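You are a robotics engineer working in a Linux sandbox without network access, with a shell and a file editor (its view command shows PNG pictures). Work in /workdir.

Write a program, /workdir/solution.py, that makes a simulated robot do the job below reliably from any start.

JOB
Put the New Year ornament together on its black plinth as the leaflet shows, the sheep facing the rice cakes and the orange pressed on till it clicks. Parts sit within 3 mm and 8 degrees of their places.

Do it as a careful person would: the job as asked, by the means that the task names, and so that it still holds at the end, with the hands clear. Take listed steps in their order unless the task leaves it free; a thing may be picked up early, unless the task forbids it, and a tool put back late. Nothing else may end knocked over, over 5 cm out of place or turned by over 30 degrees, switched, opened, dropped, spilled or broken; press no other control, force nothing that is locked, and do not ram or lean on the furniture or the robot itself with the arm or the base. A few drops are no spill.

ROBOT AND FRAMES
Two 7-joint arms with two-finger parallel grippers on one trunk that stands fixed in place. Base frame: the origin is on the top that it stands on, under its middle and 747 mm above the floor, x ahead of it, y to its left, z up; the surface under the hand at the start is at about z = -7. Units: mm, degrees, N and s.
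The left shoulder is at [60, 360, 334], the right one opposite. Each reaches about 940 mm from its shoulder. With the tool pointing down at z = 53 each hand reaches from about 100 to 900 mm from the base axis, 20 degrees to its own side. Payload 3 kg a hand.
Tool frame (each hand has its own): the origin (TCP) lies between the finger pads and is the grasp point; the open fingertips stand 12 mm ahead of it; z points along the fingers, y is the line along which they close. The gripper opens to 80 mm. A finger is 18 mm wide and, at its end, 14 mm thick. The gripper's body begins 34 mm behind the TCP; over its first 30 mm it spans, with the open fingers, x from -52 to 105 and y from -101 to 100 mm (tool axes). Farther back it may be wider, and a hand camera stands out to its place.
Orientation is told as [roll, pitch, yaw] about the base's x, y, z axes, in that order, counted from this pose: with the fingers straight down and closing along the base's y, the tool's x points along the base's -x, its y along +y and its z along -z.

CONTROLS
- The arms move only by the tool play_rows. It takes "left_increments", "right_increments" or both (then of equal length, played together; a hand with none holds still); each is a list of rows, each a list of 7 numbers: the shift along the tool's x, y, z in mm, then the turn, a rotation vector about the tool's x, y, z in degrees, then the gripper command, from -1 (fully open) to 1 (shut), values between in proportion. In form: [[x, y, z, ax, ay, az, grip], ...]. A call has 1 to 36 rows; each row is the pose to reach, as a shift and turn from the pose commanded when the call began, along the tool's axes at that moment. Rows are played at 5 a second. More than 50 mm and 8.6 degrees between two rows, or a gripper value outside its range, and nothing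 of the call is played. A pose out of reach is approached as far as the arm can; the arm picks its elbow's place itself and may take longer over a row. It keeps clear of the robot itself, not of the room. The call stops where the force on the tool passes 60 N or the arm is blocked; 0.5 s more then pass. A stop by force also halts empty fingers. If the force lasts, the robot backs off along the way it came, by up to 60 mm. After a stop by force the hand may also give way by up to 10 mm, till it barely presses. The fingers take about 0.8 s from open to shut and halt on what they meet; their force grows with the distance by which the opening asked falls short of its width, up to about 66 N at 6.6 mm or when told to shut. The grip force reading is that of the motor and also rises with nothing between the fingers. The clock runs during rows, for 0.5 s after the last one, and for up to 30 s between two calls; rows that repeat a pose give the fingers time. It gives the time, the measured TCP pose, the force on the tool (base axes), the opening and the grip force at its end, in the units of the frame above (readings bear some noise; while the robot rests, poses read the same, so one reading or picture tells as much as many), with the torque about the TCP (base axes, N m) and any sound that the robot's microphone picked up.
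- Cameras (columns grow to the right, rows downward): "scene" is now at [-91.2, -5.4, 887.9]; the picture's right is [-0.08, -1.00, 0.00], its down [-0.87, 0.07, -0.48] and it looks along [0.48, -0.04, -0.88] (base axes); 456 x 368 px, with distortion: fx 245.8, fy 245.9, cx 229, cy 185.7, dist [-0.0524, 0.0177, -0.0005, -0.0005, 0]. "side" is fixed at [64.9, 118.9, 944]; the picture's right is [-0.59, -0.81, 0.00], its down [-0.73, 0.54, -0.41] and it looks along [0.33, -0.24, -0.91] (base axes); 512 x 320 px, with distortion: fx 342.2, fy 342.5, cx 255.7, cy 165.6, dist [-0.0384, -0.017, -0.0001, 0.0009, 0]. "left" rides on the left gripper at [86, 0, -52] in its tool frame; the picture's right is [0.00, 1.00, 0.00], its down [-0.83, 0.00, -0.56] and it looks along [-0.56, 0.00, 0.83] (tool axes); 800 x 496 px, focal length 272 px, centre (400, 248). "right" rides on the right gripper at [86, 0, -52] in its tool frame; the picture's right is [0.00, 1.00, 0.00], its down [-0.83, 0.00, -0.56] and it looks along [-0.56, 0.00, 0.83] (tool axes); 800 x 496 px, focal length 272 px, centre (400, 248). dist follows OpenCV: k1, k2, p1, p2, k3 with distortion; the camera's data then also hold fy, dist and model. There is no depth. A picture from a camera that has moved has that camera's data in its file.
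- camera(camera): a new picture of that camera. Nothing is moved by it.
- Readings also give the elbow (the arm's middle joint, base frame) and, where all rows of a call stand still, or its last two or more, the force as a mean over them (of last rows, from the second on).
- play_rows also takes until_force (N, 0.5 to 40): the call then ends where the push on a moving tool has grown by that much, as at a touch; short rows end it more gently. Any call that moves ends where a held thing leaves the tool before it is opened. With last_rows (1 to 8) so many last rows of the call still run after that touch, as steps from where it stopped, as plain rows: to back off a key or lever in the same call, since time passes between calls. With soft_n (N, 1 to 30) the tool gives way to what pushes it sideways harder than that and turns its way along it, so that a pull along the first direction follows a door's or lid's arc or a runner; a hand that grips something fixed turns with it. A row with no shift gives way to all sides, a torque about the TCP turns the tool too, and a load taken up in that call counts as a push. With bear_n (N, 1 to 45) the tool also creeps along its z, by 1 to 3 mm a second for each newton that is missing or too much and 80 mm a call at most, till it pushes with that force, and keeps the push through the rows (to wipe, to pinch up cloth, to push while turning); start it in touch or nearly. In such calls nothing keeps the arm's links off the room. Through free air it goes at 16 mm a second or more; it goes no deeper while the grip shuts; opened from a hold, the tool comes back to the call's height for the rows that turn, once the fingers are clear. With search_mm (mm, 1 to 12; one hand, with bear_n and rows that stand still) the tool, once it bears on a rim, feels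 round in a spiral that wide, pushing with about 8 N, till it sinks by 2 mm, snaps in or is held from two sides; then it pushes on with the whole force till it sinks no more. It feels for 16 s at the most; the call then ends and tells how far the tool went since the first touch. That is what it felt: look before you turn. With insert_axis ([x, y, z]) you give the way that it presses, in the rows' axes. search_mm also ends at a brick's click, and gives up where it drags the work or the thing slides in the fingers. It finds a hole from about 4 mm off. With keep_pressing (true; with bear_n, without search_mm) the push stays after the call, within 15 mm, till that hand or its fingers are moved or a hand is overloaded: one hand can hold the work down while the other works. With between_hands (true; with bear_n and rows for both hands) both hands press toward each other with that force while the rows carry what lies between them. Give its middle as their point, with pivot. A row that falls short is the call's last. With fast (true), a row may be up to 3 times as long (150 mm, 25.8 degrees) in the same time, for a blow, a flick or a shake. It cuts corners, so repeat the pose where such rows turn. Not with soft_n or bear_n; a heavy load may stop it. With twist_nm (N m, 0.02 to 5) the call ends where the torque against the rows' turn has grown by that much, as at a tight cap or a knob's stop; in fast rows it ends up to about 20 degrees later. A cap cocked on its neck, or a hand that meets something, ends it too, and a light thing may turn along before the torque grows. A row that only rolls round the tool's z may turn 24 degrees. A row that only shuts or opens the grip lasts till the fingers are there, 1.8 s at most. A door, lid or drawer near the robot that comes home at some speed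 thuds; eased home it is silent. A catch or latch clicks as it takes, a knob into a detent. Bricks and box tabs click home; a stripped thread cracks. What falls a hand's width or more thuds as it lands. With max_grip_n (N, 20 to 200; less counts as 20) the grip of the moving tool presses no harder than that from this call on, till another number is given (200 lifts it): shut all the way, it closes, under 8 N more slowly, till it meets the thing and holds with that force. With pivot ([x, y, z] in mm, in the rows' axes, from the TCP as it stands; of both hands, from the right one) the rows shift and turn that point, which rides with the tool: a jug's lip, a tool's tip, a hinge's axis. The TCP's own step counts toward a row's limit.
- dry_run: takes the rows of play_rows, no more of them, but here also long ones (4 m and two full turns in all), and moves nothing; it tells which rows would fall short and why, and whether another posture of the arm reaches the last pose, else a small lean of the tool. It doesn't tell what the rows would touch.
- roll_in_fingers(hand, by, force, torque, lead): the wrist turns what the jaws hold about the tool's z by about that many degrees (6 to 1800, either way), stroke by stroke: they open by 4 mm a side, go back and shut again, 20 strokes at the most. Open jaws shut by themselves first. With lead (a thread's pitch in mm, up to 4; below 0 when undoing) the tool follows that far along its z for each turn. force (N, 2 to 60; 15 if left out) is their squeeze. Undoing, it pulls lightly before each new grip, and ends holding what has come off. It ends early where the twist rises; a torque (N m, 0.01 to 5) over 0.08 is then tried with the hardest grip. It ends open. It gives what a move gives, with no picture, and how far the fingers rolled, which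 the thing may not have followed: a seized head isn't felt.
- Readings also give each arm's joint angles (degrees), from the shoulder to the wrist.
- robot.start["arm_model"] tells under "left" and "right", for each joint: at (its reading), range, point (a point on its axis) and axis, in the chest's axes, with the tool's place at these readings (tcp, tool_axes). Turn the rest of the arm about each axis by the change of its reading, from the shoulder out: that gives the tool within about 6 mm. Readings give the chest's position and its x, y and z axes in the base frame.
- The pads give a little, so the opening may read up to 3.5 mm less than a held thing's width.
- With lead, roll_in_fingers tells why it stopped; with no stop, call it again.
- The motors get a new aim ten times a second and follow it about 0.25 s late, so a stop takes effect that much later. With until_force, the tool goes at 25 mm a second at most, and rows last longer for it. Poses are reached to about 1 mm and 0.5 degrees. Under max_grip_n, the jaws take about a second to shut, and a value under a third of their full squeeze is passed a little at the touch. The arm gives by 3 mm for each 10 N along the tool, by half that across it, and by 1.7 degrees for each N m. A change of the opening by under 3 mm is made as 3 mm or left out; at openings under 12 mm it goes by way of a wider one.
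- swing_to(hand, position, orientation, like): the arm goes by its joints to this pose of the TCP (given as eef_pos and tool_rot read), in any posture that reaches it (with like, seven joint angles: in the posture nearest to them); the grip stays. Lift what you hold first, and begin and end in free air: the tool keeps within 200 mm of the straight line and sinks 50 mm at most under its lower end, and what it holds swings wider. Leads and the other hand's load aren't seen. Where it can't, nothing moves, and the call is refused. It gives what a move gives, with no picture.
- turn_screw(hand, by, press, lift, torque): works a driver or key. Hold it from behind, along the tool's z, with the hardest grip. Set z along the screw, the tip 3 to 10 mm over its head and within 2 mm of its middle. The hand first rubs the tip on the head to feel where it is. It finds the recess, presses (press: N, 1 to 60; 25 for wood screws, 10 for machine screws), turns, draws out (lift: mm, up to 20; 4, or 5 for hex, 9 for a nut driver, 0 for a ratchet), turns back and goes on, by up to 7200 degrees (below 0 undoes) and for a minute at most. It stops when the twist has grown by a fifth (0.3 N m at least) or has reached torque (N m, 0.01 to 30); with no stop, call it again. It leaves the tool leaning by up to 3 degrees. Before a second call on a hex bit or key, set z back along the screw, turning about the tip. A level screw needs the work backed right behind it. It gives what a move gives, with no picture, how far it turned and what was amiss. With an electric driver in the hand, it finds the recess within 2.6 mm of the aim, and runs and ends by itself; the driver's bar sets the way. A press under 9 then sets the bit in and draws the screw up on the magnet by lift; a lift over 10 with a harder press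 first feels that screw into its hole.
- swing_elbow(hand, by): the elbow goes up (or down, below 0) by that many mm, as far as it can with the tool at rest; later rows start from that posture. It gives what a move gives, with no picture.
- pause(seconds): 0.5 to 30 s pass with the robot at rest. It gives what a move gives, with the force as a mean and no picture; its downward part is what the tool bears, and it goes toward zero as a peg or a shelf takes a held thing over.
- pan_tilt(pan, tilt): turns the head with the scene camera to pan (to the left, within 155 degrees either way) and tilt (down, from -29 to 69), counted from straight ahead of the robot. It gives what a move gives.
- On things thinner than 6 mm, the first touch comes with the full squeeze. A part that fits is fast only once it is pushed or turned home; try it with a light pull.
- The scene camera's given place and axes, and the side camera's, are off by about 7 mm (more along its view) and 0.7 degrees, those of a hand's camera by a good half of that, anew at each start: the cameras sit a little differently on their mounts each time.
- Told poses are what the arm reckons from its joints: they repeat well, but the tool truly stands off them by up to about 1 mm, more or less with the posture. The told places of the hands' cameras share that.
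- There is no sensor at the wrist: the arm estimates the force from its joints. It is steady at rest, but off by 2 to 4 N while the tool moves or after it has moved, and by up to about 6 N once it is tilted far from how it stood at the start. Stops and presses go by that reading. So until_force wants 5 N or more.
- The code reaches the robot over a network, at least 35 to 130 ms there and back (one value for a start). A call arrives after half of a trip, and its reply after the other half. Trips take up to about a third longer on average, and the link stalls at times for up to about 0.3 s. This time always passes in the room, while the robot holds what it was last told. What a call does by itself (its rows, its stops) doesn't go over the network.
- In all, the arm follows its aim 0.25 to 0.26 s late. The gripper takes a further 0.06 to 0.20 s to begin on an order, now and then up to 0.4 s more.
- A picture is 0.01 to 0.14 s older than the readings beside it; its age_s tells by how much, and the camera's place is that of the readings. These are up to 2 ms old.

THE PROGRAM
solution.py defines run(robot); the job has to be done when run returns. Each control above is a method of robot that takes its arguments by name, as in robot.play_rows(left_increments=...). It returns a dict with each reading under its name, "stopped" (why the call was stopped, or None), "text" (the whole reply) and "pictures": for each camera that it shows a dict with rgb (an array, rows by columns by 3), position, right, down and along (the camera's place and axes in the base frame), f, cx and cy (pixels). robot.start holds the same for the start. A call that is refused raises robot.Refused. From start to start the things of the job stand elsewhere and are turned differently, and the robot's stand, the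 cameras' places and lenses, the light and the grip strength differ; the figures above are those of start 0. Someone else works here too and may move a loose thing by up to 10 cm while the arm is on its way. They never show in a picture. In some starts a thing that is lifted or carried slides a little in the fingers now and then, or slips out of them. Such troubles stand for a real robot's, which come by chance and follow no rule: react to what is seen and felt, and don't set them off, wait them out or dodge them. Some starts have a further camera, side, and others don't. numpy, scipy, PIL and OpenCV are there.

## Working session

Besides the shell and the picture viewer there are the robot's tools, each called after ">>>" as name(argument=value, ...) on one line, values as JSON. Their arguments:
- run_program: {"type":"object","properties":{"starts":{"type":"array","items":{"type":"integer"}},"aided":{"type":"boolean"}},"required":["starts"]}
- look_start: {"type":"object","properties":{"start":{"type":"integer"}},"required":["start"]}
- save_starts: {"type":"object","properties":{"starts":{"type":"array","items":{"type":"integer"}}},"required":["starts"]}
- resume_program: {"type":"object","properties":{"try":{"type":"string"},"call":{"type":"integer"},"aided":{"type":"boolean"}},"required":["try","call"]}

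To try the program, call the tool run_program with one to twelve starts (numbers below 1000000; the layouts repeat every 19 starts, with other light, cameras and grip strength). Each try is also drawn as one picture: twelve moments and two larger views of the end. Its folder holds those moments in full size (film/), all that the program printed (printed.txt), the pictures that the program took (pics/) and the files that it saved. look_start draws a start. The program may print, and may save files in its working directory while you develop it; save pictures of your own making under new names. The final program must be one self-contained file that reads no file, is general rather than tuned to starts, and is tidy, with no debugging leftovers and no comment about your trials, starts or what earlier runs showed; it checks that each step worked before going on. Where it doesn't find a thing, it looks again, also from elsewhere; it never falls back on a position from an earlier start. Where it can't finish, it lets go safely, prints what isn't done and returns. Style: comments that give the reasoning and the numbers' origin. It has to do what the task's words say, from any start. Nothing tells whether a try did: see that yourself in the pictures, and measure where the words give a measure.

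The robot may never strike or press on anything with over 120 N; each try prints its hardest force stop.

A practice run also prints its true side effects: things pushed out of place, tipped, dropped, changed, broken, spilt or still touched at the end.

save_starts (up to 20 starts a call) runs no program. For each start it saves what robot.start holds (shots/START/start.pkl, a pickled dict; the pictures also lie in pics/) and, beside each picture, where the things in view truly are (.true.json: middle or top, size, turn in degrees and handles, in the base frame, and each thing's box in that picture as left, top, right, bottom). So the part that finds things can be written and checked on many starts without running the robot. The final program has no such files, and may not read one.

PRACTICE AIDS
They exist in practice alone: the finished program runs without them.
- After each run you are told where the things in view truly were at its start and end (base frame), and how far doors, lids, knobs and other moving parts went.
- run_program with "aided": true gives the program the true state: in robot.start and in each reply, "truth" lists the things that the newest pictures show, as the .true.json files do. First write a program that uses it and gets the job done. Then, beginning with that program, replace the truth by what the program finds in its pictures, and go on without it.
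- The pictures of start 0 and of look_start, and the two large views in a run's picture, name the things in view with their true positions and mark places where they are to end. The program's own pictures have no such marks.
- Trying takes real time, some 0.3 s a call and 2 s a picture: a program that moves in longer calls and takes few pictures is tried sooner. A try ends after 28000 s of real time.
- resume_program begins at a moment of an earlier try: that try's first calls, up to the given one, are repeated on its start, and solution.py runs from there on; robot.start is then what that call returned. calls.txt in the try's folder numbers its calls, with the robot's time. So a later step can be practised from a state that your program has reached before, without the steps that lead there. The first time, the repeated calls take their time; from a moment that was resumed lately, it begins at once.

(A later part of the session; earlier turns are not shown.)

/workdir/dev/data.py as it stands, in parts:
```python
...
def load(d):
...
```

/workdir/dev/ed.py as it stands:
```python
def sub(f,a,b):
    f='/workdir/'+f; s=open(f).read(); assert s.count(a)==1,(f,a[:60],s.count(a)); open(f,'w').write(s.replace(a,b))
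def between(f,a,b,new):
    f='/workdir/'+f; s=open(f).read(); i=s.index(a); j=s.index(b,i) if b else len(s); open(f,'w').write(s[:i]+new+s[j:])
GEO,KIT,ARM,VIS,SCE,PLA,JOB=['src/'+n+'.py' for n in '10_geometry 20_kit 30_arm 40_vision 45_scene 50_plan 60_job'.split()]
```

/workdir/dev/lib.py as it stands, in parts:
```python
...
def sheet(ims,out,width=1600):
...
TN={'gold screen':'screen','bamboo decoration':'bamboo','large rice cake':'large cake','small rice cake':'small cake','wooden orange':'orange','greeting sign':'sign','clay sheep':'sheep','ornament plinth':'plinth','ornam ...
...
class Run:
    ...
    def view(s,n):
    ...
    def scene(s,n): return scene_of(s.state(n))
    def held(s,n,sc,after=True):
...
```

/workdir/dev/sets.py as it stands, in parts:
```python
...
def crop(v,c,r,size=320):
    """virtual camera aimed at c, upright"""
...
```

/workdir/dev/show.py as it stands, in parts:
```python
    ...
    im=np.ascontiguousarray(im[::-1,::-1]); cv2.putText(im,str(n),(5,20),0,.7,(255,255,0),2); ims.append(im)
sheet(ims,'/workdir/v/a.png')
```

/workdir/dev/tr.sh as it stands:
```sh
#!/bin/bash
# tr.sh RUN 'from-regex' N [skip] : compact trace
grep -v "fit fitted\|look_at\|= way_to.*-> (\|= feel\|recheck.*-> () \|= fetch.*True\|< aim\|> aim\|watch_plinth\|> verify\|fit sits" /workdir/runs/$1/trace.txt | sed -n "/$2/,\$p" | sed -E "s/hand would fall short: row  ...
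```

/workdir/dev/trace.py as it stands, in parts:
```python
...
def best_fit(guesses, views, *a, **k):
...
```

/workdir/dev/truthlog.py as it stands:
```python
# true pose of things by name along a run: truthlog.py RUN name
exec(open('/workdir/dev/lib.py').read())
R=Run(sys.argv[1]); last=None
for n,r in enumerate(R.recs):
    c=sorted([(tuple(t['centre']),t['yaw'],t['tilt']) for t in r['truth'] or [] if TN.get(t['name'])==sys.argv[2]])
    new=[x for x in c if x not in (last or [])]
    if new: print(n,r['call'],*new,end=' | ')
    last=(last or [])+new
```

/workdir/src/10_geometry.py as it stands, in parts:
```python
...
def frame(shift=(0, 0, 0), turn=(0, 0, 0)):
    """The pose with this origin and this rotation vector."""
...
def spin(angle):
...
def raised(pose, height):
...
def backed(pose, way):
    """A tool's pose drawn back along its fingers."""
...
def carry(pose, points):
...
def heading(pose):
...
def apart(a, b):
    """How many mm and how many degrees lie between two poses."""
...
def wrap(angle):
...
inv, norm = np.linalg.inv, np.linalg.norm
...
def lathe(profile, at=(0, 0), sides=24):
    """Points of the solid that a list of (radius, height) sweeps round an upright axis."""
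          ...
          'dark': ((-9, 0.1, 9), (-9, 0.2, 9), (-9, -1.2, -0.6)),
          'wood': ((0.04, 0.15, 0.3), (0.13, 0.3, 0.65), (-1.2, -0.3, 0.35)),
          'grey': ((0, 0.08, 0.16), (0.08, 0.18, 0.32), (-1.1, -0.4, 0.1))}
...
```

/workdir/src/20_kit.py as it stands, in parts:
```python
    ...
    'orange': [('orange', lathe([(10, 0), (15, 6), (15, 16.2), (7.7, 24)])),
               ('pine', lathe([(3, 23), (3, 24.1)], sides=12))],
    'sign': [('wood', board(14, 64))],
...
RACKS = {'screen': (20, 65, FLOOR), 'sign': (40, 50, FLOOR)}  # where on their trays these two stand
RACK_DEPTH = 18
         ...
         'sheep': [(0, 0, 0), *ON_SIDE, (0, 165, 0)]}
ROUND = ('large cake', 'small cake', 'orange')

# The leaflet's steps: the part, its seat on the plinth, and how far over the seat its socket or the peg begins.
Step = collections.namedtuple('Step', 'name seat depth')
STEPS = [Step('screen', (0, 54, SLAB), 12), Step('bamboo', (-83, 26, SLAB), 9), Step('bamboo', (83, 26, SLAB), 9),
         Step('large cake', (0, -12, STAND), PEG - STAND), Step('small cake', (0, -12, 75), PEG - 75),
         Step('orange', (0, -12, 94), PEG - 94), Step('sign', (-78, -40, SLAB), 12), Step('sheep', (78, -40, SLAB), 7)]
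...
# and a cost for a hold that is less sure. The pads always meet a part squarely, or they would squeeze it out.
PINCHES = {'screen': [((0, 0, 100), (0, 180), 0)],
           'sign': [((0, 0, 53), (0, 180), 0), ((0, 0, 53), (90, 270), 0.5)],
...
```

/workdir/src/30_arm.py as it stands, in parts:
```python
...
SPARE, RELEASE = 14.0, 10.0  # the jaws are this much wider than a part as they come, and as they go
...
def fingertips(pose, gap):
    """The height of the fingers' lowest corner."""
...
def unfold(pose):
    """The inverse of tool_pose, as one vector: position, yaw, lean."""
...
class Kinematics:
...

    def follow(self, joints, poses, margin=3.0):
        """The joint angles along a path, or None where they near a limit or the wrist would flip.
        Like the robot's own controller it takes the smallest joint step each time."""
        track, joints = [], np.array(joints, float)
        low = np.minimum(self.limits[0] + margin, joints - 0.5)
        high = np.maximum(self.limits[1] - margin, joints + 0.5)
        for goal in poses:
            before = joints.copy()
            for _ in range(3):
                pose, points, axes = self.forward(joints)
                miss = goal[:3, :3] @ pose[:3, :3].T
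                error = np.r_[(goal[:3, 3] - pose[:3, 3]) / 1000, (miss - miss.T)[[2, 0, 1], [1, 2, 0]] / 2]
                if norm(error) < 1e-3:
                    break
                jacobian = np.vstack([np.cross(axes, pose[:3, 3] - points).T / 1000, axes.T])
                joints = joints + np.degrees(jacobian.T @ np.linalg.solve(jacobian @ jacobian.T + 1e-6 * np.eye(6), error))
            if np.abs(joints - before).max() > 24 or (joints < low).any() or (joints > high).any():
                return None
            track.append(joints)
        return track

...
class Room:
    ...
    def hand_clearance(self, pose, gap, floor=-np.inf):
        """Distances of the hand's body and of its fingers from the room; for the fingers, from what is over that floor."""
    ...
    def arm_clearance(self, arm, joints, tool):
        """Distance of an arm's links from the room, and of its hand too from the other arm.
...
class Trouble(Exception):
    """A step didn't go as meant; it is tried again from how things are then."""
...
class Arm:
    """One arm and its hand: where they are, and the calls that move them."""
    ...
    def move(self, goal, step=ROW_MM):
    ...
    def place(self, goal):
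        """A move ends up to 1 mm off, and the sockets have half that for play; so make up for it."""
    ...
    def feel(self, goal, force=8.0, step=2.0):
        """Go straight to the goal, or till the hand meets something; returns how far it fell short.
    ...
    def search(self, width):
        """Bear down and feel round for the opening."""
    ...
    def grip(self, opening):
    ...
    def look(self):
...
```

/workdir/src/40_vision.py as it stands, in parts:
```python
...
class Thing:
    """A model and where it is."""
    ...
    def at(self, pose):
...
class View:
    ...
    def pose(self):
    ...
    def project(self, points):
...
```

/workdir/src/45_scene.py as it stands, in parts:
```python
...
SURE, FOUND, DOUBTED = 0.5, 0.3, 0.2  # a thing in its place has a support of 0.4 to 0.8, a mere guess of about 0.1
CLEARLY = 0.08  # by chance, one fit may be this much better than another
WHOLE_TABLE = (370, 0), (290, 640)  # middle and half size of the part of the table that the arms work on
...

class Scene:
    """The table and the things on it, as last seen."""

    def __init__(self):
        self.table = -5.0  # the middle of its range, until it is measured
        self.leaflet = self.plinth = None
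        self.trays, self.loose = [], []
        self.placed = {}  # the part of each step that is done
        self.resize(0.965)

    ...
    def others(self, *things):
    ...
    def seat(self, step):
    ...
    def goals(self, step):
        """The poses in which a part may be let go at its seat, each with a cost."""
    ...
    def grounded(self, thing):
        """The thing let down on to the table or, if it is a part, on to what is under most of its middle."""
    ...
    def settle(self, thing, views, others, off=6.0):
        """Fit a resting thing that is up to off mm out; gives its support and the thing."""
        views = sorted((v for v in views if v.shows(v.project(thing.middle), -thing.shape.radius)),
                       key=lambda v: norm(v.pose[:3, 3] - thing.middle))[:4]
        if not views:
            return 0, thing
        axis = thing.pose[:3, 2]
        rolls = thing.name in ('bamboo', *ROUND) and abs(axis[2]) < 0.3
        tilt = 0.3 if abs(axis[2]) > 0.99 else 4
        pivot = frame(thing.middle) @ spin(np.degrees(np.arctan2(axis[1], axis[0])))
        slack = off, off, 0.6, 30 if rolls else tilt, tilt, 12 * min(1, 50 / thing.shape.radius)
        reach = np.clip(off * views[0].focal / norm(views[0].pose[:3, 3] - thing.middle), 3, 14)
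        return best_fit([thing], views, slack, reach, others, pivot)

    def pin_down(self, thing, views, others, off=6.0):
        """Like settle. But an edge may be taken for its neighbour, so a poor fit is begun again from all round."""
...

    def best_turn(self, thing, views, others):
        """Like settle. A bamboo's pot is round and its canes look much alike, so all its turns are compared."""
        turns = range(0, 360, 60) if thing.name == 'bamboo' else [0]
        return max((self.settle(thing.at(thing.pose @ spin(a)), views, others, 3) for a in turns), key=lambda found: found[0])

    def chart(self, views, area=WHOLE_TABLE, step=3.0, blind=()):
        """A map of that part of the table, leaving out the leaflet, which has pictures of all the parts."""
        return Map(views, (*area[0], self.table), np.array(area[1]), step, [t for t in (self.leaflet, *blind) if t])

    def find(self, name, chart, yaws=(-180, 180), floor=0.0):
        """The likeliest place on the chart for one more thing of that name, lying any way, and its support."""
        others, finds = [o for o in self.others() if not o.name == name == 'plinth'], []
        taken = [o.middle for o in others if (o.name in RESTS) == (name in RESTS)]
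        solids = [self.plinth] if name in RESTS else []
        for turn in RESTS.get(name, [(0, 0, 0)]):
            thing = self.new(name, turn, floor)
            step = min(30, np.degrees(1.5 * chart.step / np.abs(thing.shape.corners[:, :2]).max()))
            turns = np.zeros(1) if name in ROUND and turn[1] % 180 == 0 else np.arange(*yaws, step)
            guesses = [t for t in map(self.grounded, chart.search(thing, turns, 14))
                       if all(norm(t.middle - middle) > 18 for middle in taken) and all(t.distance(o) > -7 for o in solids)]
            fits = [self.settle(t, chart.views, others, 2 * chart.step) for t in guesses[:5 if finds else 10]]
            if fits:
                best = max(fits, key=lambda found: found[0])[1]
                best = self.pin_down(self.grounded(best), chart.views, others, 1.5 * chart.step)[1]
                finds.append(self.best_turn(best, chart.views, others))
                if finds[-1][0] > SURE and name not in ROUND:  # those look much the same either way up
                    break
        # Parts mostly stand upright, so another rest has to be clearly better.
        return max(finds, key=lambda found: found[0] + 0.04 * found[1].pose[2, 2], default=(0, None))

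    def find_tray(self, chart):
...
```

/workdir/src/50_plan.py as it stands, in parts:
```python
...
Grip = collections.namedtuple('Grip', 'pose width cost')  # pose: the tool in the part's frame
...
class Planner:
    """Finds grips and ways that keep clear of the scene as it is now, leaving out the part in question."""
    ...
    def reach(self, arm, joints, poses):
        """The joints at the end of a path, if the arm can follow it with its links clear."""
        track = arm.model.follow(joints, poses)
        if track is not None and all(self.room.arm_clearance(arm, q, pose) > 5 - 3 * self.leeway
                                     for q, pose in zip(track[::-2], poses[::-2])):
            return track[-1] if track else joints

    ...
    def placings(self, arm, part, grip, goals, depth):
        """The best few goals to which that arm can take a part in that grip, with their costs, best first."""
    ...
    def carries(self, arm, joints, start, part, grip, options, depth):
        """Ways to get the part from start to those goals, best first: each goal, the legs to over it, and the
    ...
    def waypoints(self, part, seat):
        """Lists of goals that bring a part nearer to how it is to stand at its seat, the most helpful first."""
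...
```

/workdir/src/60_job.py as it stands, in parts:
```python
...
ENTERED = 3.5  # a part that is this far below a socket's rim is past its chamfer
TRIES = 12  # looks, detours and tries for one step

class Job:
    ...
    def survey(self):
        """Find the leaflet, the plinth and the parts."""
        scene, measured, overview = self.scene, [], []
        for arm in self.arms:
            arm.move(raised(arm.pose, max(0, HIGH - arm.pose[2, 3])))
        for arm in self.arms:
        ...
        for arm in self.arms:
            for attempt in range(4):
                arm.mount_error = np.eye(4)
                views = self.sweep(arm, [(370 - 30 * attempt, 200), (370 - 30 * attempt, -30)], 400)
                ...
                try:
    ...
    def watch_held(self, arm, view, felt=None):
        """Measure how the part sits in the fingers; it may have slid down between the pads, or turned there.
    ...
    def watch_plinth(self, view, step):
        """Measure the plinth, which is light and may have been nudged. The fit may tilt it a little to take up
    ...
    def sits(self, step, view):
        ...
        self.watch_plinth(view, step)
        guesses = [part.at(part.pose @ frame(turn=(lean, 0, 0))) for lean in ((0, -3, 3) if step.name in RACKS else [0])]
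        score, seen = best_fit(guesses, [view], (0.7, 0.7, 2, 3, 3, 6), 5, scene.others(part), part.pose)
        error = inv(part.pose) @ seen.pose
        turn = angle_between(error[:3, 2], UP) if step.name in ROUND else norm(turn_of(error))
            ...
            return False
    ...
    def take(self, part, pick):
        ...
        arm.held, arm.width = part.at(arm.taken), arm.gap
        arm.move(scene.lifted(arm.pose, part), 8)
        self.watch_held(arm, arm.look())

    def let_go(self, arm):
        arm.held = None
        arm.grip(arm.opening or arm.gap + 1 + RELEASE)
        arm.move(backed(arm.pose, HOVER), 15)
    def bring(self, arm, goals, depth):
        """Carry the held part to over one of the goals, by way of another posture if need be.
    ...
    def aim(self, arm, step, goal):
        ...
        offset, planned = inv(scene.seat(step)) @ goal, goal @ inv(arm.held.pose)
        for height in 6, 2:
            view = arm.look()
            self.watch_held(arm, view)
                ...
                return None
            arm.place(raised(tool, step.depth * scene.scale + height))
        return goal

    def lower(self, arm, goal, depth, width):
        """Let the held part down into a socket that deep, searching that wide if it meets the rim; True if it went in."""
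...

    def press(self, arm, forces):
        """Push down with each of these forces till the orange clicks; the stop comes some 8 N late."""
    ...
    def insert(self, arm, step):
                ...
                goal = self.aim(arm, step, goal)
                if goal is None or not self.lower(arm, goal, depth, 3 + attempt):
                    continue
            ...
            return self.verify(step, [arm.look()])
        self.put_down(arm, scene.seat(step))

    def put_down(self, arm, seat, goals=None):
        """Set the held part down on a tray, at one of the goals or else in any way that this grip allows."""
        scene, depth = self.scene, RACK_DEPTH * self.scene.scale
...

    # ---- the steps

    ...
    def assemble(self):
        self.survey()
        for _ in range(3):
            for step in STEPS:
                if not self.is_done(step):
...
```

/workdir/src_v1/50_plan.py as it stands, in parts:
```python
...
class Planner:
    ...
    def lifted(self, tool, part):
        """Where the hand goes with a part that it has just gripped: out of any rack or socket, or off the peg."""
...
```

```bash
cd /workdir; export OMP_NUM_THREADS=1 OPENBLAS_NUM_THREADS=1; W=200 dev/tr.sh 013_start1 'do orange' 500 | grep "take \|find\|settle\|MISS\|! " | head -50; python dev/truthlog.py 013_start1 orange | tr '|' '\n' | awk 'NR%6==1' | tr '\n' '|'; echo;  python dev/truthlog.py 013_start1 plinth; grep "find orange" runs/013_start1/trace.txt | head -1
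```

```text
 264 84 > take orange[ 308.8 141.5 4.9 47.7 33.3 -118.2] Pick(right [ 62 -30 0 137 0 73 -174.] grip[ -4.9 0 16.8 0 0 -45 0 ] w29.6)
 268 84 settle orange (view63) 0.47 [ 0.5 -0.76 -0.16 -1.47 -4.14 3.28]
 270 84 settle orange (view63, view64) 0.44 [ 1.55 0.03 0 1.55 -8.53 -2.37]
 323 90 MISS right [ 1.3 1.8 3.5 -0.2 0.2 0.1] [ 45.8 14.9 9.3 130 43.4 64 -143.3]
 337 91 ! put_down there is no place to set the orange down
 337 91 ! insert there is no place to set the orange down
 364 93 MISS right [ 0.6 0.8 3.4 -0.7 0.1 -0.7] [ 47.1 14.6 8.6 130.3 43.7 63.8 -142.5]
 386 95 MISS right [ 0.3 1.5 2.9 -0.2 0.1 0.1] [ 47.6 10.5 11.9 134.1 35.8 52.7 -135.6]
 409 97 > take orange[ 296 -236 4.3 0 0 -176.6] Pick(left [ 68 -30 0 137 0 73 -108.] grip[ 0 0 14.8 0 0 0 0 ] w29.6)
 413 97 settle orange (view100) 0.48 [-2.07 6.09 0.14 0 -0.01 -2.18]
 415 97 settle orange (view100, view101) 0.47 [-2.16 6 -0.4 -0.01 -0.07 -1.3 ]
 438 100 MISS left [-0.9 -0.5 2.9 0.1 0 -1 ] [ 60.9 -18.1 -2 169.3 -2.2 28.8 -116.1]
 493 105 > take orange[380 -20 -1.8 0 0 -41.7] Pick(right [ 47 -30 0 137 0 73 88.] grip[ 0 0 14.8 0 0 0 0 ] w29.6)
 495 105 ! take the sheep has been moved
 495 105 ! fetch the sheep has been moved
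 505 110 = find sheep map -> (0.38, sheep[ 372.5 -139.1 3.6 -0.1 0.1 100.9]) 
 509 110 > take orange[380 -20 -1.8 0 0 18.3] Pick(right [ 47 -30 0 137 0 73 28.] grip[ 0 0 14.8 0 0 0 0 ] w29.6)
 513 110 settle orange (view124) 0.59 [ 3.93 1.53 0.55 -0.01 -0.04 -0.72]
 515 110 settle orange (view124, view125) 0.53 [ 4.02 1.72 0.73 -0.01 0.05 3.06]
 538 113 MISS right [ 1.1 -1.4 3.6 0 0.6 0.5] [ 53 5.1 15.7 142.6 -1.3 33 51.1]
 563 116 MISS right [-0.1 0.1 3.9 0 0.1 0 ] [ 50.4 7 18.1 138.7 7.2 40.8 44.4]
 593 119 > take orange[380 -20 -1.8 0 0 63.4] Pick(right [ 47 -30 0 137 0 73 -17.] grip[ 0 0 14.8 0 0 0 0 ] w29.6)
 597 119 settle orange (view145) 0.66 [-1.97 0.61 0.28 -0.01 0.01 0.14]
 599 119 settle orange (view145, view146) 0.63 [-2.14 0.67 0.75 -0.03 0.04 -0.63]
 622 121 MISS right [ 1.5 -0.6 3.5 0.1 0.2 0 ] [ 55 5 13.9 143 -2.6 32.1 37.3]
 639 123 MISS right [ 0.4 -0.3 3 0.6 0.1 -0.9] [ 54.7 5.6 14.4 142 -2.5 32.7 52.7]
 670 127 MISS right [ 1 -1.8 2.3 0.3 0.1 0 ] [ 52.2 5.6 16.2 142 -2.9 32.6 52.2]
 686 127 > take orange[380 -20 -1.8 0 0 138.4] Pick(right [ 47 -30 0 137 0 73 -92.] grip[ 0 0 14.8 0 0 0 0 ] w29.6)
 690 128 settle orange (view167) 0.59 [ 0.71 1.28 0.26 0 -0.06 -1.75]
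 692 128 settle orange (view167, view168) 0.58 [ 0.53 1.19 0.52 0 -0.09 0.12]
 715 130 MISS right [-1.3 1 3.6 -0.5 0 0.5] [ 53.6 5.4 15.2 142.4 -2.9 32.5 -111.9]
 732 132 MISS right [-0.8 2 2.5 -0.5 0 -1 ] [ 51 5.4 17.8 142.3 -3.6 32.7 -111.9]
 748 134 MISS right [-0.9 1.8 3.8 -0.4 -0.1 0.1] [ 48.3 5.8 20 142.1 -4 32.7 -111.6]
 765 136 MISS right [-0.2 0.9 2.9 -0.1 -0.1 0 ] [ 46.3 6.7 22.6 140.8 -4.6 33.3 -110.6]
 779 137 > take orange[ 380 -20 -1.8 0 0 -176.6] Pick(right [ 47 -30 0 137 0 73 -137.] grip[ 0 0 14.8 0 0 0 0 ] w29.6)
 783 137 settle orange (view189) 0.11 [-3.64 -3.53 -0.06 0 0 1.68]
 783 137 ! take the orange is not where it was
 783 137 ! fetch the orange is not where it was
 794 139 = find orange map -> (0.57, orange[387 -13.8 21.7 -11.7 179.6 -0.1]) 
 798 144 > take orange[387 -13.8 21.7 161.4 -79.7 0.1] Pick(right [ 59 -30 0 137 0 73 -68.] grip[ -4.9 0 6.9 0 0 -135 0 ] w29.6)
 802 144 settle orange (view194) 0.64 [-0.46 0.41 0.14 0.02 0.03 1.68]
 804 144 settle orange (view194, view195) 0.65 [-0.23 0.49 0.52 0.03 -0.07 0.8 ]
 826 167 > take orange[ 382.6 -27.7 20.7 -120 86.5 47.3] Pick(right [ 55 -30 0 137 0 73 -54.] grip[ -2.9 0 11.1 0 0 -105 0 ] w29.6)
 830 167 settle orange (view200) 0.64 [-0.41 -1.77 0.04 -2.52 1.73 -0.65]
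 832 167 settle orange (view200, view201) 0.64 [-0.22 -1.86 0.46 -2.57 3.39 -0.61]
 854 169 > take orange[372.1 -28.9 13 -37.8 84.1 37.8] Pick(left [ 41 -30 0 137 0 73 89.] grip[ -6.1 0 15.3 0 0 -60 0 ] w29.6)
 858 169 settle orange (view206) 0.75 [ 0.89 -0.41 1.63 -0.13 -3.4 -4.29]
 860 169 settle orange (view206, view207) 0.71 [ 0.21 -0.26 1.03 -0.47 2.58 -5.14]
 893 174 > take sign[345.2 278.6 3.3 0.2 0.1 -79.6] Pick(right [ 69 -30 0 137 0 73 58.] grip[0 -2.3 61 90 15 0 0 ] w27.6)
 897 174 settle sign (view215) 0.60 [-0.5 0.31 0.64 -0.03 0.03 -0.73]
0 8 ((305.0, 134.0, 11.0), 82.0, 136) | 70 295 ((227.0, 83.0, 153.0), 14.0, 179) | 76 315 ((227.0, 84.0, 118.0), 14.0, 179) | 82 341 ((280.0, 140.0, 218.0), 28.0, 123) | 88 361 ((227.0, 84.0, 112.0), 10.0, 178) | 94 383 ((231.0, 84.0, 112.0), 5.0, 179) | 102 420 ((300.0, -242.0, 45.0), 3.0, 180) | 108 443 ((228.0, 83.0, 137.0), 4.0, 179) | 114 468 ((229.0, 83.0, 112.0), 20.0, 179) | 126 520 ((383.0, -18.0, 39.0), 49.0, 180) | 132 543 ((227.0, 82.0, 136.0), 46.0, 180) | 138 566 ((225.0, 83.0, 156.0), 44.0, 174) | 144 595 ((378.0, -22.0, 9.0), 73.0, 180) | 152 625 ((227.0, 85.0, 154.0), 29.0, 179) | 158 646 ((227.0, 84.0, 117.0), 30.0, 180) | 164 673 ((379.0, -21.0, 154.0), 61.0, 179) | 172 707 ((227.0, 85.0, 118.0), 106.0, 180) | 178 735 ((228.0, 85.0, 155.0), 107.0, 180) | 184 757 ((229.0, 84.0, 119.0), 108.0, 180) | 197 813 ((379.0, -20.0, 157.0), 138.0, 138) | 205 856 ((381.0, -20.0, 12.0), 125.0, 94) | 229 952 ((228.0, 84.0, 103.0), -38.0, 0) |
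0 8 ((216.0, 79.0, 49.0), 108.0, 0) | 74 309 ((216.0, 80.0, 49.0), 108.0, 0) | 142 582 ((216.0, 81.0, 49.0), 108.0, 0) |   65   32    = find orange map -> (0.53, orange[ 308.8  141.5    4.9   47.7   33.3 -118.2]) 
```

```bash
cd /workdir; export OMP_NUM_THREADS=1 OPENBLAS_NUM_THREADS=1; cat > dev/crop.py <<'EOF'
# crop.py name size RUN:n,n,n ... -> v/a.png (raw crops round the true thing)
exec(open('/workdir/dev/lib.py').read())
ims=[]; name=sys.argv[1]; size=float(sys.argv[2])
for a in sys.argv[3:]:
    d,ns=a.split(':'); R=Run(d)
    for n in map(int,ns.split(',')):
        v=R.view(n); c=[t for t in R.recs[n]['truth'] if TN.get(t['name'])==name]
        if not c: continue
        t=min(c,key=lambda t:norm(t['centre']-v.pose[:3,3])); p=v.project(np.array(t['centre'])); h=size*272/carry(inv(v.pose),t['centre'])[2]
        M=np.array([[-h/110,0,p[0]+h],[0,-h/110,p[1]+h]]); im=np.clip(cv2.warpAffine(v.rgb,M,(220,220),flags=cv2.INTER_CUBIC|cv2.WARP_INVERSE_MAP)*1.2,0,255).astype('u1')
        cv2.putText(im,'%d t%d'%(n,t['tilt']),(2,14),0,.5,(255,255,0)); ims.append(im)
sheet(ims,'/workdir/v/a.png',1320)
EOF
python dev/crop.py orange 25 013_start1:3,4,5,6,62,63,64,70,144,145,200,201,206,207,209 013_start2:73,77,78
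```

```text
(no output)
```

View /workdir/v/a.png

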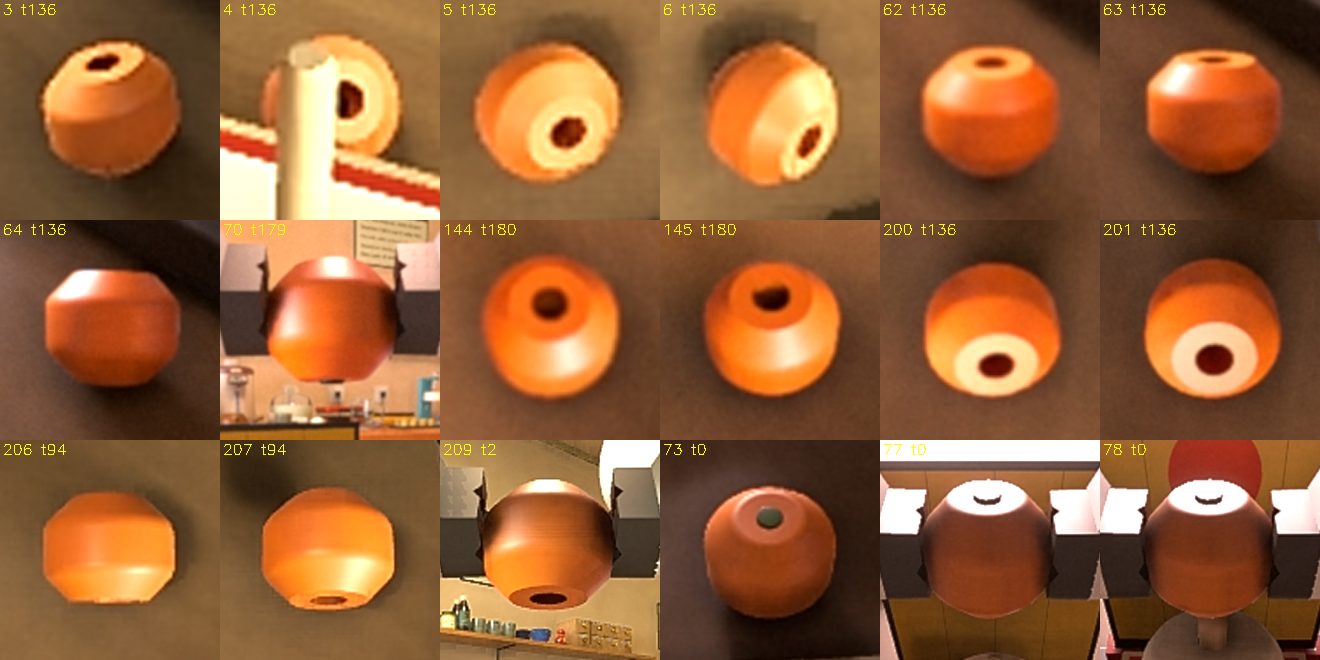

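```bash
cd /workdir; export OMP_NUM_THREADS=1 OPENBLAS_NUM_THREADS=1; cat > /tmp/e7.py <<'EOF'
exec(open('/workdir/dev/ed.py').read())
sub(KIT,"""               ('pine', lathe([(3, 23), (3, 24.1)], sides=12))],""","""               ('pine', lathe([(3, 23), (3, 24.5)], sides=12)), ('hole', lathe([(4.1, -0.05), (4.1, 1)], sides=12))],""")
sub(GEO,"""          'wood': (""","""          'hole': ((0.2, 0.7, 9), (-9, 0.4, 9), (-9, -1.4, -0.7)),
          'wood': (""")
sub(KIT,'''ROUND = ('large cake', 'small cake', 'orange')
''','''ROUND = ('large cake', 'small cake', 'orange')
# Poses that a part may be mistaken for: a bamboo's three canes look much alike, and so do a round part's two ends.
TWINS = {'bamboo': [spin(a) for a in range(30, 360, 30)],
         **{name: [frame((0, 0, 2 * waist), (180, 0, 0))] for name, waist in zip(ROUND, (11, 9, 11.6))}}
''')
between(SCE,"    def best_turn(","    def chart(",'''    def best_twin(self, thing, views, others):
        """Like settle, for the best of the poses that the thing may have been mistaken for and its own."""
        poses = [thing.pose @ twin for twin in [np.eye(4), *TWINS.get(thing.name, [])]]
        return max((self.settle(thing.at(pose), views, others, 3) for pose in poses), key=lambda found: found[0])

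''')
for f in SCE,JOB:
    s=open(f).read().replace('best_turn','best_twin'); open(f,'w').write(s)
EOF
python /tmp/e7.py; cat > /tmp/a.py <<'EOF'
exec(open('/workdir/dev/lib.py').read())
for d in ['013_start1','013_start2','013_start9','012_start4','012_start5','012_start8','012_start10']:
    R=Run(d); first=[k for k in range(len(R.recs)) if R.recs[k]['state']['loose']][0]; sc0=R.scene(first); V0=[R.view(k) for k in range(first)]; out=[]
    for p in sc0.loose:
        if p.name in ROUND: out.append('%s %s'%(p.name[:3],np.array([sc0.settle(p.at(p.pose@T),V0,sc0.others(p),3)[0] for T in [np.eye(4)]+TWINS[p.name]])))
    out.append('| hover')
    for n,r in enumerate(R.recs[:-1]):
        nx=R.recs[n+1]
        if not r['held'] and nx['held'] and nx['held'][0] in ROUND:
            name=nx['held'][0]; sc=R.scene(n); p=Thing(name,sc.shapes[name],raised(nx['pose'],-30)@nx['held'][1])
            vs=[R.view(n-1 if d[:3]=='013' else n)]
            out.append('%s %s'%(p.name[:3],np.array([sc.settle(p.at(p.pose@T),vs,sc.others(),3)[0] for T in [np.eye(4)]+TWINS[p.name]])))
    print(d,*out)
EOF
python /tmp/a.py
```

```text
013_start1 lar [0.86 0.78] sma [0.63 0.59] ora [0.53 0.6 ] | hover lar [0.85 0.77] sma [0.62 0.52] ora [0.48 0.47] ora [0.47 0.61] ora [0.59 0.75] ora [0.66 0.73] ora [0.56 0.64] ora [0.68 0.53] ora [0.58 0.52] ora [0.72 0.59]
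013_start2 lar [0.77 0.67] sma [0.56 0.51] ora [0.72 0.61] | hover lar [0.83 0.73] sma [0.71 0.7 ] ora [0.6  0.48]
013_start9 lar [0.81 0.73] sma [0.69 0.44] ora [0.69 0.59] | hover lar [0.91 0.81] sma [0.64 0.49] ora [0.62 0.55]
012_start4 lar [0.63 0.59] sma [0.72 0.6 ] ora [0.7 0.6] | hover lar [0.66 0.47] sma [0.86 0.75] ora [0.72 0.63]
012_start5 lar [0.8  0.72] sma [0.74 0.65] ora [0.57 0.5 ] | hover lar [0.86 0.84] sma [0.62 0.47] ora [0.66 0.58]
012_start8 lar [0.67 0.61] sma [0.77 0.57] ora [0.68 0.58] | hover lar [0.9 0.7] sma [0.74 0.52] ora [0.67 0.56]
012_start10 lar [0.7  0.61] sma [0.72 0.68] ora [0.63 0.55] | hover lar [0.72 0.64] sma [0.68 0.55] ora [0.72 0.65]
```

```bash
cd /workdir; export OMP_NUM_THREADS=1 OPENBLAS_NUM_THREADS=1; W=200 dev/tr.sh 013_start9 'do sheep' 12 | grep -v settle; cat > dev/why.py <<'EOF'
# why.py RUN view : why bring finds no way
exec(open('/workdir/dev/lib.py').read())
d,n=sys.argv[1],int(sys.argv[2]); R=Run(d); r=R.recs[n]; sc=R.scene(n+1); S=int(d.split('start')[1])
st=pickle.load(open('shots/0/start.pkl','rb')); arm=Arm(NS(start=st),r['side']); arm.joints=r['joints']; arm.pose=r['pose']; h=R.held(n,sc); held=h.at(inv(r['pose'])@h.pose)
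step=[s for s in STEPS if s not in sc.placed][0]; P=Planner(sc,leeway=1.5); grip=Grip(inv(held.pose),r['gap']+1,0); depth=step.depth*sc.scale
opts=P.placings(arm,held,grip,sc.goals(step),depth); print(arm.joints,[round(o[0],1) for o in opts])
for c,g in sc.goals(step)[:4]:
    t=g@grip.pose; print('stance',[np.round(P.room.hand_clearance(p,grip.width+RELEASE,held.at(g).bottom),1) for p in (t,backed(t,12),backed(t,35))],fingertips(t,grip.width+RELEASE)-held.at(g).bottom)
def reach(arm,joints,poses):
    tr=arm.model.follow(joints,poses,-50)
    print('reach',None if tr is None else (np.min(tr,0).round(),np.max(tr,0).round(),min(P.room.arm_clearance(arm,q,p) for q,p in zip(tr,poses))))
    return Planner.reach(P,arm,joints,poses)
P.reach=reach
print(len(list(P.carries(arm,arm.joints,arm.pose,held,grip,opts,depth))))
EOF
python dev/why.py 013_start2 20
```

```text
 331 117 > do sheep
 336 120 > take sheep[ 330.6 -253.8 2.4 0.3 -0.2 -132.4] Pick(left [ 46 -30 30 137 0 73 -63.] grip[ 4.3 0 31.2 0 0 15 0 ] w21.4)
 344 120 play l 9 [0 0.8 25.8 -0.1 -0.2 0.1 0.1] uf8.0 | pos [328.0, -257.0, 33.3] F [0.7, -0.6, 1.8] gap 35.9 0.0 | 
 345 120 play l 2 [0 0 0 0 0 0 1.] {} | pos [328.0, -257.0, 33.3] F [0.7, -0.8, 1.9] gap 20.5 66.6 | 
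 347 121 = watch_held left view83 -> 0.38 [ 4.61 -0.16 30.33 -0.11 -0.06 14.88 0 ]
 347 121 > insert left sheep
 347 121 = bring left ((0, [271.9 31.4 16 -76.7 0 0 0 ]), (1.80, [ 271.5 31.3 17.4 -76.7 39.6 -167.4 0 ]), (2.10, [ 271.6 31.3 18 -76.7 38.9 -164.5 0 ]), (2.40, [ 271.7 31.3 18.5 -76.7 38.2 -161.6 0 ]
 347 121 > put_down left [271.9 31.4 16 -76.7 0 0 0 ]
 352 121 = bring left [36] -> [365.5 85.7 -3.7 43.3 0 0 0 ] 
 353 121 = watch_held left view85 -> 0.38 [ 4.99 0.42 30.64 -0.13 0.06 14.54 0 ]
[ 16.7 -11.9 -20.9 169.4 -10.6  22.3  83.2] [np.float64(0.4)]
stance [array([151.3,   inf], dtype=float32), array([163.3,   inf], dtype=float32), array([186.3,   inf], dtype=float32)] 85.94062879227599
reach None
reach None
reach (array([ 15., -42., -52., 167., -41.,  32., -92.]), array([ 87., -21., -18., 172., -13.,  49.,  85.]), np.float64(40.451026916503906))
reach (array([ 15., -38., -45., 161., -35.,  32., -96.]), array([ 81., -21., -18., 171., -13.,  47.,  85.]), np.float64(44.753326416015625))
0
```

```bash
cd /workdir; export OMP_NUM_THREADS=1 OPENBLAS_NUM_THREADS=1; python dev/why.py 013_start9 83 | cut -c1-200 | head -14; W=200 dev/tr.sh 013_start9 'do bamboo' 100 | grep -B1 -A6 "fetch.*False" | head -20;  W=200 dev/tr.sh 013_start9 'do sheep' 100 | grep "take\|dry"
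```

```text
[ 49.6  48.9  24.3  89.1 -38.4  57.8 -40.8] [np.float64(3.2), np.float64(3.9)]
stance [array([-12.8,   8.5], dtype=float32), array([-1.1, 18. ], dtype=float32), array([21.9, 19.7], dtype=float32)] 16.374318317447475
stance [array([-0.8,  8.1], dtype=float32), array([11.2, 18.7], dtype=float32), array([31.8, 25.2], dtype=float32)] 13.594924413913645
stance [array([4.1, 7.9], dtype=float32), array([16.1, 18.5], dtype=float32), array([32.3, 27.8], dtype=float32)] 12.44849079209508
stance [array([9.2, 7.8], dtype=float32), array([21.2, 18.4], dtype=float32), array([32.8, 34.7], dtype=float32)] 11.267936722299376
reach None
reach (array([ -66.,   14.,   26.,   90.,  -37.,    4., -205.]), array([ 49.,  45., 108., 163.,  -4.,  66., -42.]), np.float32(28.812439))
reach (array([ -47.,   23.,   48.,  160.,  -13.,   -1., -206.]), array([  -8.,   27.,   85.,  164.,  -12.,   12., -206.]), np.float64(85.8485107421875))
reach (array([ -17.,  -17.,   26.,   90.,  -37.,    6., -251.]), array([ 49.,  45.,  78., 159.,  58.,  66., -42.]), np.float32(28.942902))
reach (array([ -69.,   10.,   26.,   90.,  -37.,    1., -207.]), array([ 49.,  45., 112., 164.,  -1.,  66., -42.]), np.float32(28.942902))
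reach (array([ -67.,   17.,   26.,   90.,  -37.,    1., -201.]), array([ 49.,  45., 109., 163., -12.,  66., -42.]), np.float32(28.942902))
reach None
0
 109 35 > do bamboo
 109 46 = fetch bamboo[ 236.2 -386.8 -3.3 -0.4 0 -136.1] ((0, [ 244.8 -137.4 15.9 -76.6 0 0 0 ])) -> False 
 114 47 > take bamboo[344.4 248.1 2.1 0 -0.1 -6.4] Pick(right [ 66 -30 0 137 0 73 -168.] grip[ 0.6 -1.9 55.8 -120 13 -7.5 0 ] w19.0)
 118 47 settle bamboo (view27) 0.61 [-0.13 -0.07 -0.01 0.01 0.04 -1.54]
 120 47 settle bamboo (view27, view28) 0.64 [-0.14 0.12 -0.15 0.09 0.05 -1.88]
 122 47 play r 9 [-0.3 0.2 24.3 0.1 0 0.3 0.2] uf8.0 | pos [344.6, 245.8, 58.3] F [-1.5, -1.6, -0.5] gap 33.2 0.1 | 
 123 47 play r 2 [ 0 0 0 0 0 0 1.] {} | pos [344.7, 245.9, 59.1] F [-0.4, -1.2, 2.5] gap 17.6 67.1 | 
 125 48 = watch_held right view29 -> 0.65 [ 0.76 -2.15 57.08 -119.45 12.65 -7.92 0 ]
--
 141 49 > do bamboo
 141 53 = fetch bamboo[ 236.2 -386.8 -3.3 -0.4 0 -136.1] ((0, [206.5 20.7 15.7 -76.5 0 0 0 ])) -> False 
 146 101 > take bamboo[ 236.2 -386.8 -3.3 -0.4 0 -136.1] Pick(right [ 11 -30 0 137 0 73 -33.] grip[ -4.9 1.5 55.9 180 0 -45 0 ] w19.0)
 150 101 settle bamboo (view35) 0.58 [ 0.27 -0.12 -0.15 0.03 -0.02 0.14]
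 152 101 settle bamboo (view35, view36) 0.60 [ 0.23 -0.08 -0.34 0.06 -0.01 -0.14]
 154 102 play r 9 [ 0.3 0.1 24.1 0.2 -0.2 0.3 0.2] uf8.0 | pos [241.0, -384.1, 52.3] F [-0.3, 1.8, 1.7] gap 33.5 0.1 | 
 155 102 play r 2 [ 0 0 0 0 0 0 1.] {} | pos [241.8, -383.6, 54.1] F [-0.4, 2.8, 6.2] gap 17.3 66.7 | 
 157 102 = watch_held right view37 -> 0.55 [ -5.69 1.39 57.82 -178.65 -0.67 -44.85 0 ]
 336 120 > take sheep[ 330.6 -253.8 2.4 0.3 -0.2 -132.4] Pick(left [ 46 -30 30 137 0 73 -63.] grip[ 4.3 0 31.2 0 0 15 0 ] w21.4)
 364 123 > take sheep[ 365.5 85.7 -3.7 0 0 -136.7] Pick(right [ 57 -30 0 137 0 73 -167.] grip[ 4.3 0 31.2 0 0 15 0 ] w21.4)
```

```bash
cd /workdir; export OMP_NUM_THREADS=1 OPENBLAS_NUM_THREADS=1; cat > /tmp/a.py <<'EOF'
exec(open('/workdir/dev/lib.py').read())
for d in ['013_start1','013_start2','013_start9','012_start4','012_start5','012_start8','012_start10','011_start3','011_start6']:
    R=Run(d); N=len(R.recs); out=[]
    for step in STEPS[1:3]:
        first=[n for n in range(N) if STEPS.index(step) in R.recs[n]['state']['steps']][0]
        for n in first,N-2,N-1:
            sc=R.scene(n); v=R.view(n); j=Job.__new__(Job); j.scene=sc; j.watch_plinth(v,step); part=sc.placed[step]; tr=R.recs[n]['truth']
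            t=min([t for t in tr if TN.get(t['name'])=='bamboo'],key=lambda t:norm(t['centre']-part.middle),default=None)
            true=wrap(t['yaw']-heading(part.pose)) if t and norm(t['centre']-part.middle)<20 else np.nan
            s,seen=best_fit([part.at(part.pose@spin(a)) for a in (0,-15,15,-30,30)],[v],(0.7,0.7,2,3,3,15),5,sc.others(part),part.pose)
            s2,seen2=sc.best_twin(part,[v],sc.others(part))
            out.append('%.0f:%.0f(%.2f)/%.0f(%.2f)'%(true,heading(inv(part.pose)@seen.pose),s,heading(inv(part.pose)@seen2.pose),s2))
    print(d[2:],*out)
EOF
python /tmp/a.py
```

```text
3_start1 1:-0(0.65)/0(0.65) 1:2(0.37)/-90(0.36) 1:1(0.43)/0(0.42) -1:-3(0.40)/-3(0.39) -1:-4(0.36)/-1(0.35) -1:-2(0.46)/-2(0.44)
3_start2 2:1(0.52)/1(0.52) 2:2(0.53)/2(0.52) 2:1(0.46)/180(0.51) -21:-20(0.48)/-23(0.47) -21:-24(0.47)/-148(0.49) -21:-21(0.49)/-22(0.50)
3_start9 1:2(0.67)/2(0.66) 2:2(0.58)/-117(0.59) 2:2(0.62)/2(0.61) -2:-4(0.61)/-2(0.61) -2:-2(0.62)/-2(0.62) -2:-3(0.66)/-3(0.65)
2_start4 1:1(0.61)/1(0.61) 1:-24(0.61)/-147(0.63) 1:3(0.51)/178(0.51) 120:32(0.48)/120(0.65) 120:-2(0.39)/120(0.63) 120:-28(0.41)/118(0.55)
2_start5 2:3(0.59)/1(0.56) 2:3(0.57)/3(0.57) 2:-4(0.51)/179(0.55) 121:31(0.42)/120(0.58) 121:33(0.43)/121(0.65) 121:12(0.42)/118(0.60)
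2_start8 -1:-0(0.57)/-0(0.53) -1:-2(0.55)/-94(0.55) -1:-1(0.54)/-1(0.54) -2:-2(0.57)/-2(0.56) -1:-2(0.58)/-2(0.56) -1:-4(0.52)/-3(0.53)
2_start10 0:0(0.65)/-0(0.63) 0:-4(0.45)/-1(0.43) 1:1(0.52)/0(0.52) -1:-1(0.48)/-1(0.48) -2:-4(0.48)/117(0.47) -1:-3(0.54)/-3(0.53)
1_start3 4:3(0.54)/3(0.54) 4:2(0.45)/-98(0.47) 4:6(0.40)/4(0.38) -1:0(0.46)/1(0.45) -1:-4(0.44)/-151(0.44) -1:1(0.49)/93(0.49)
1_start6 2:2(0.53)/0(0.51) 2:2(0.60)/3(0.57) 2:3(0.52)/2(0.52) -0:0(0.63)/1(0.61) -1:0(0.55)/-1(0.55) -1:-0(0.58)/-2(0.58)
```

```bash
cd /workdir; cat > /tmp/e8.py <<'EOF'
exec(open('/workdir/dev/ed.py').read())
sub(SCE,"CLEARLY = 0.08","CLEARLY = 0.06")
sub(SCE,'''        return max((self.settle(thing.at(pose), views, others, 3) for pose in poses), key=lambda found: found[0])
''','''        return max((self.settle(thing.at(pose), views, others, 3) for pose in poses), key=likelihood)
''')
sub(SCE,'''        # Parts mostly stand upright, so another rest has to be clearly better.
        return max(finds, key=lambda found: found[0] + 0.04 * found[1].pose[2, 2], default=(0, None))
''','''        return max(finds, key=likelihood, default=(0, None))
''')
sub(SCE,'''class Scene:
''','''def likelihood(found):
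    """For comparing fits: parts mostly stand upright, so another rest has to fit a little better."""
    score, thing = found
    return score + 0.03 * (thing.pose[2, 2] > 0.95)


class Scene:
''')
sub(SCE,'''        tilt = 0.3 if abs(axis[2]) > 0.99 else 4
        pivot = frame(thing.middle) @ spin(np.degrees(np.arctan2(axis[1], axis[0])))
        slack = off, off, 0.6, 30 if rolls else tilt, tilt, 12 * min(1, 50 / thing.shape.radius)
''','''        tilt = 0.3 if abs(axis[2]) > 0.99 else 4
        pivot, roll = frame(thing.middle) @ spin(np.degrees(np.arctan2(axis[1], axis[0]))), 30 if rolls else tilt
        if thing.name in RACKS and axis[2] > 0.99:  # a board may lean in its rack
            pivot, roll = thing.pose, 2
        slack = off, off, 0.6, roll, tilt, 12 * min(1, 50 / thing.shape.radius)
''')
sub(KIT,"PINCHES = {'screen': [((0, 0, 100), (0, 180), 0)],","PINCHES = {'screen': [((0, 0, 88), (0, 180), 0), ((0, 0, 98), (0, 180), 0.6)],")
sub(ARM,"def follow(self, joints, poses, margin=3.0):","def follow(self, joints, poses, margin):")
sub(ARM,"np.abs(joints - before).max() > 24 or","np.abs(joints - before).max() > 28 - margin or")
sub(PLA,"track = arm.model.follow(joints, poses)","track = arm.model.follow(joints, poses, 4 - 2 * self.leeway)")
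sub(JOB,'''        guesses = [part.at(part.pose @ frame(turn=(lean, 0, 0))) for lean in ((0, -3, 3) if step.name in RACKS else [0])]
        score, seen = best_fit(guesses, [view], (0.7, 0.7, 2, 3, 3, 6), 5, scene.others(part), part.pose)
''','''        leans, yaws = (0, -3, 3) if step.name in RACKS else [0], range(-30, 31, 15) if step.name == 'bamboo' else [0]
        guesses = [part.at(part.pose @ frame(turn=(lean, 0, yaw))) for lean in leans for yaw in yaws]
        score, seen = best_fit(guesses, [view], (0.7, 0.7, 2, 3, 3, 12), 5, scene.others(part), part.pose)
''')
sub(JOB,'''TRIES = 12''','''# Where a part that met a rim is tried next. It is least sure along the tool's x, which the camera looks along.
MISSES = [(0, 0, 0), (1.2, 0, 0), (-1.2, 0, 0), (0, 1.2, 0), (0, -1.2, 0), (2.5, 0, 0), (-2.5, 0, 0)]
TRIES = 14''')
sub(JOB,'''        arm.move(scene.lifted(arm.pose, part), 8)
        self.watch_held(arm, arm.look())
''','''        arm.move(scene.lifted(arm.pose, part), 8)
        self.watch_held(arm, arm.look())
        if apart(inv(arm.held.pose), grip.pose)[0] > (10 if part.name == 'screen' else 4.5):  # too little hold is left
            if self.set_down(arm, seen.pose):
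                raise Trouble(f'the {part.name} slid in the fingers as it was lifted')
''')
between(JOB,"    def lower(","    def press(",'''    def lower(self, arm, goal, depth):
        """Let the held part down into a socket that deep; True if it went in. Where it meets the rim, a round part
        is rubbed about on it. That would turn any other in the fingers, so those are tried a little to each side."""
        name, start = arm.held.name, arm.pose

        def short():
            return (arm.pose @ arm.held.pose - goal)[2, 3]

        for miss in carry(spin(unfold(start)[3]), MISSES[:1] if name in ROUND else MISSES):
            tool = frame(miss) @ goal @ inv(arm.held.pose)
            if apart(tool, start)[1] > 5:  # it has turned in the fingers, and the hand may not have room to follow
                break
            arm.place(raised(tool, min(depth + 2, short())))
            arm.feel(raised(tool, -1.5))
            if short() > 2.5:  # it may have slid down in the fingers by that much, and be at the bottom
                self.watch_held(arm, arm.look(), short())
            if name in ROUND and short() > depth - ENTERED:
                arm.search(4)
            if 2 < short() < depth - ENTERED:  # it is in, but rubs
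                arm.feel(raised(arm.pose, -short() - 3), 18)
            if short() < (4 if name in RACKS else depth - ENTERED):  # a board that is barely in would topple
                return True
            arm.move(raised(arm.pose, max(depth - short(), 0) + 4), 5)
        return False

''')
sub(JOB,'''        for height in 6, 2:
            view = arm.look()''','''        for height in 6, None:
            view = arm.look()''')
sub(JOB,'''            arm.place(raised(tool, step.depth * scene.scale + height))
''','''            if height:
                arm.move(raised(tool, step.depth * scene.scale + height), 10)
''')
sub(JOB,'''        for attempt in range(4):
            goal = self.bring(''','''        for _ in range(3):
            goal = self.bring(''')
sub(JOB,"self.lower(arm, goal, depth, 3 + attempt)","self.lower(arm, goal, depth)")
between(JOB,"    def put_down(","    # ---- the steps",'''    def set_down(self, arm, goal):
        """Lower the held part to a resting place right under it and let go; False if something is in the way."""
        scene, part = self.scene, arm.held.at(goal)
        if not self.lower(arm, goal, RACK_DEPTH * scene.scale):
            return False
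        self.let_go(arm)
        score, seen = scene.pin_down(part, [arm.look()], scene.others())
        if score > FOUND and goal[2, 2] > 0.95:
            scene.loose.append(seen)
        else:  # it may have rolled or toppled
            self.unsure = True
        return True

    def put_down(self, arm, seat, goals=None):
        """Carry the held part to one of the goals and set it down, or else wherever this grip allows."""
        scene, depth = self.scene, RACK_DEPTH * self.scene.scale
        anywhere = Planner(scene).waypoints(arm.held.at(arm.pose @ arm.held.pose), seat)
        for goals in itertools.chain([goals] if goals else [], anywhere):
            goal = self.bring(arm, goals, depth)
            if goal is not None:
                view = arm.look()
                self.watch_held(arm, view)
                for tray in scene.trays:
                    if tray.name == arm.held.name + ' tray':  # a rack has to be hit to a millimetre
                        seen = scene.grounded(scene.pin_down(tray, [view], scene.others(tray), 4)[1])
                        goal, tray.pose = seen.pose @ inv(tray.pose) @ goal, seen.pose
                if self.set_down(arm, goal):
                    return
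        raise Trouble(f'there is no place to set the {arm.held.name} down')

''')
sub(JOB,'''        self.put_down(arm, scene.seat(step))
''','''        self.put_down(arm, scene.seat(step))
        scene.loose = [other for other in scene.loose if other.name != step.name]  # it may have been seen wrongly
        raise Trouble(f'the {step.name} would not go in from this grip')
''')
EOF
python /tmp/e8.py; sed -n '/def aim/,/def lower/p' src/60_job.py;  sed -n '/def waypoints/,/def detours/p' src/50_plan.py
```

```text
    def aim(self, arm, step, goal):
        """Line the held part up just over its socket, with both in one picture so that the camera's errors
        cancel. Gives the goal as it is seen now, or None if the way has to be planned anew."""
        scene = self.scene
        offset, planned = inv(scene.seat(step)) @ goal, goal @ inv(arm.held.pose)
        for height in 6, None:
            view = arm.look()
            self.watch_held(arm, view)
            if self.watch_plinth(view, step) < DOUBTED:
                raise Trouble('the plinth is not where it was')
            goal = scene.seat(step) @ offset
            tool = goal @ inv(arm.held.pose)
            way, turn = apart(tool, planned)
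            if way > 8 or turn > 4:
                return None
            if height:
                arm.move(raised(tool, step.depth * scene.scale + height), 10)
        return goal

    def lower(self, arm, goal, depth):
    def waypoints(self, part, seat):
        """Lists of goals that bring a part nearer to how it is to stand at its seat, the most helpful first."""
        scene, yaws = self.scene, [spin(heading(seat) + a) for a in range(0, 360, 60)]
        now = part.pose.copy()
        now[:3, 3] = 0
        if part.name in RACKS:  # these can't stand by themselves
            yield [(0, scene.racked(tray).pose @ spin(a)) for tray in scene.trays if tray.name == part.name + ' tray' for a in (0, 180)]
        else:
            for rest in (frame(turn=turn) for turn in RESTS[part.name]):
                if rest[2, 2] > min(now[2, 2] + 0.2, 0.99):
                    yield self.stations(part, [yaw @ rest for yaw in yaws])
        if now[2, 2] < 0.9:
            yield self.stations(part, [yaw @ now for yaw in yaws])

    def detours(self, arms, part, step):
```

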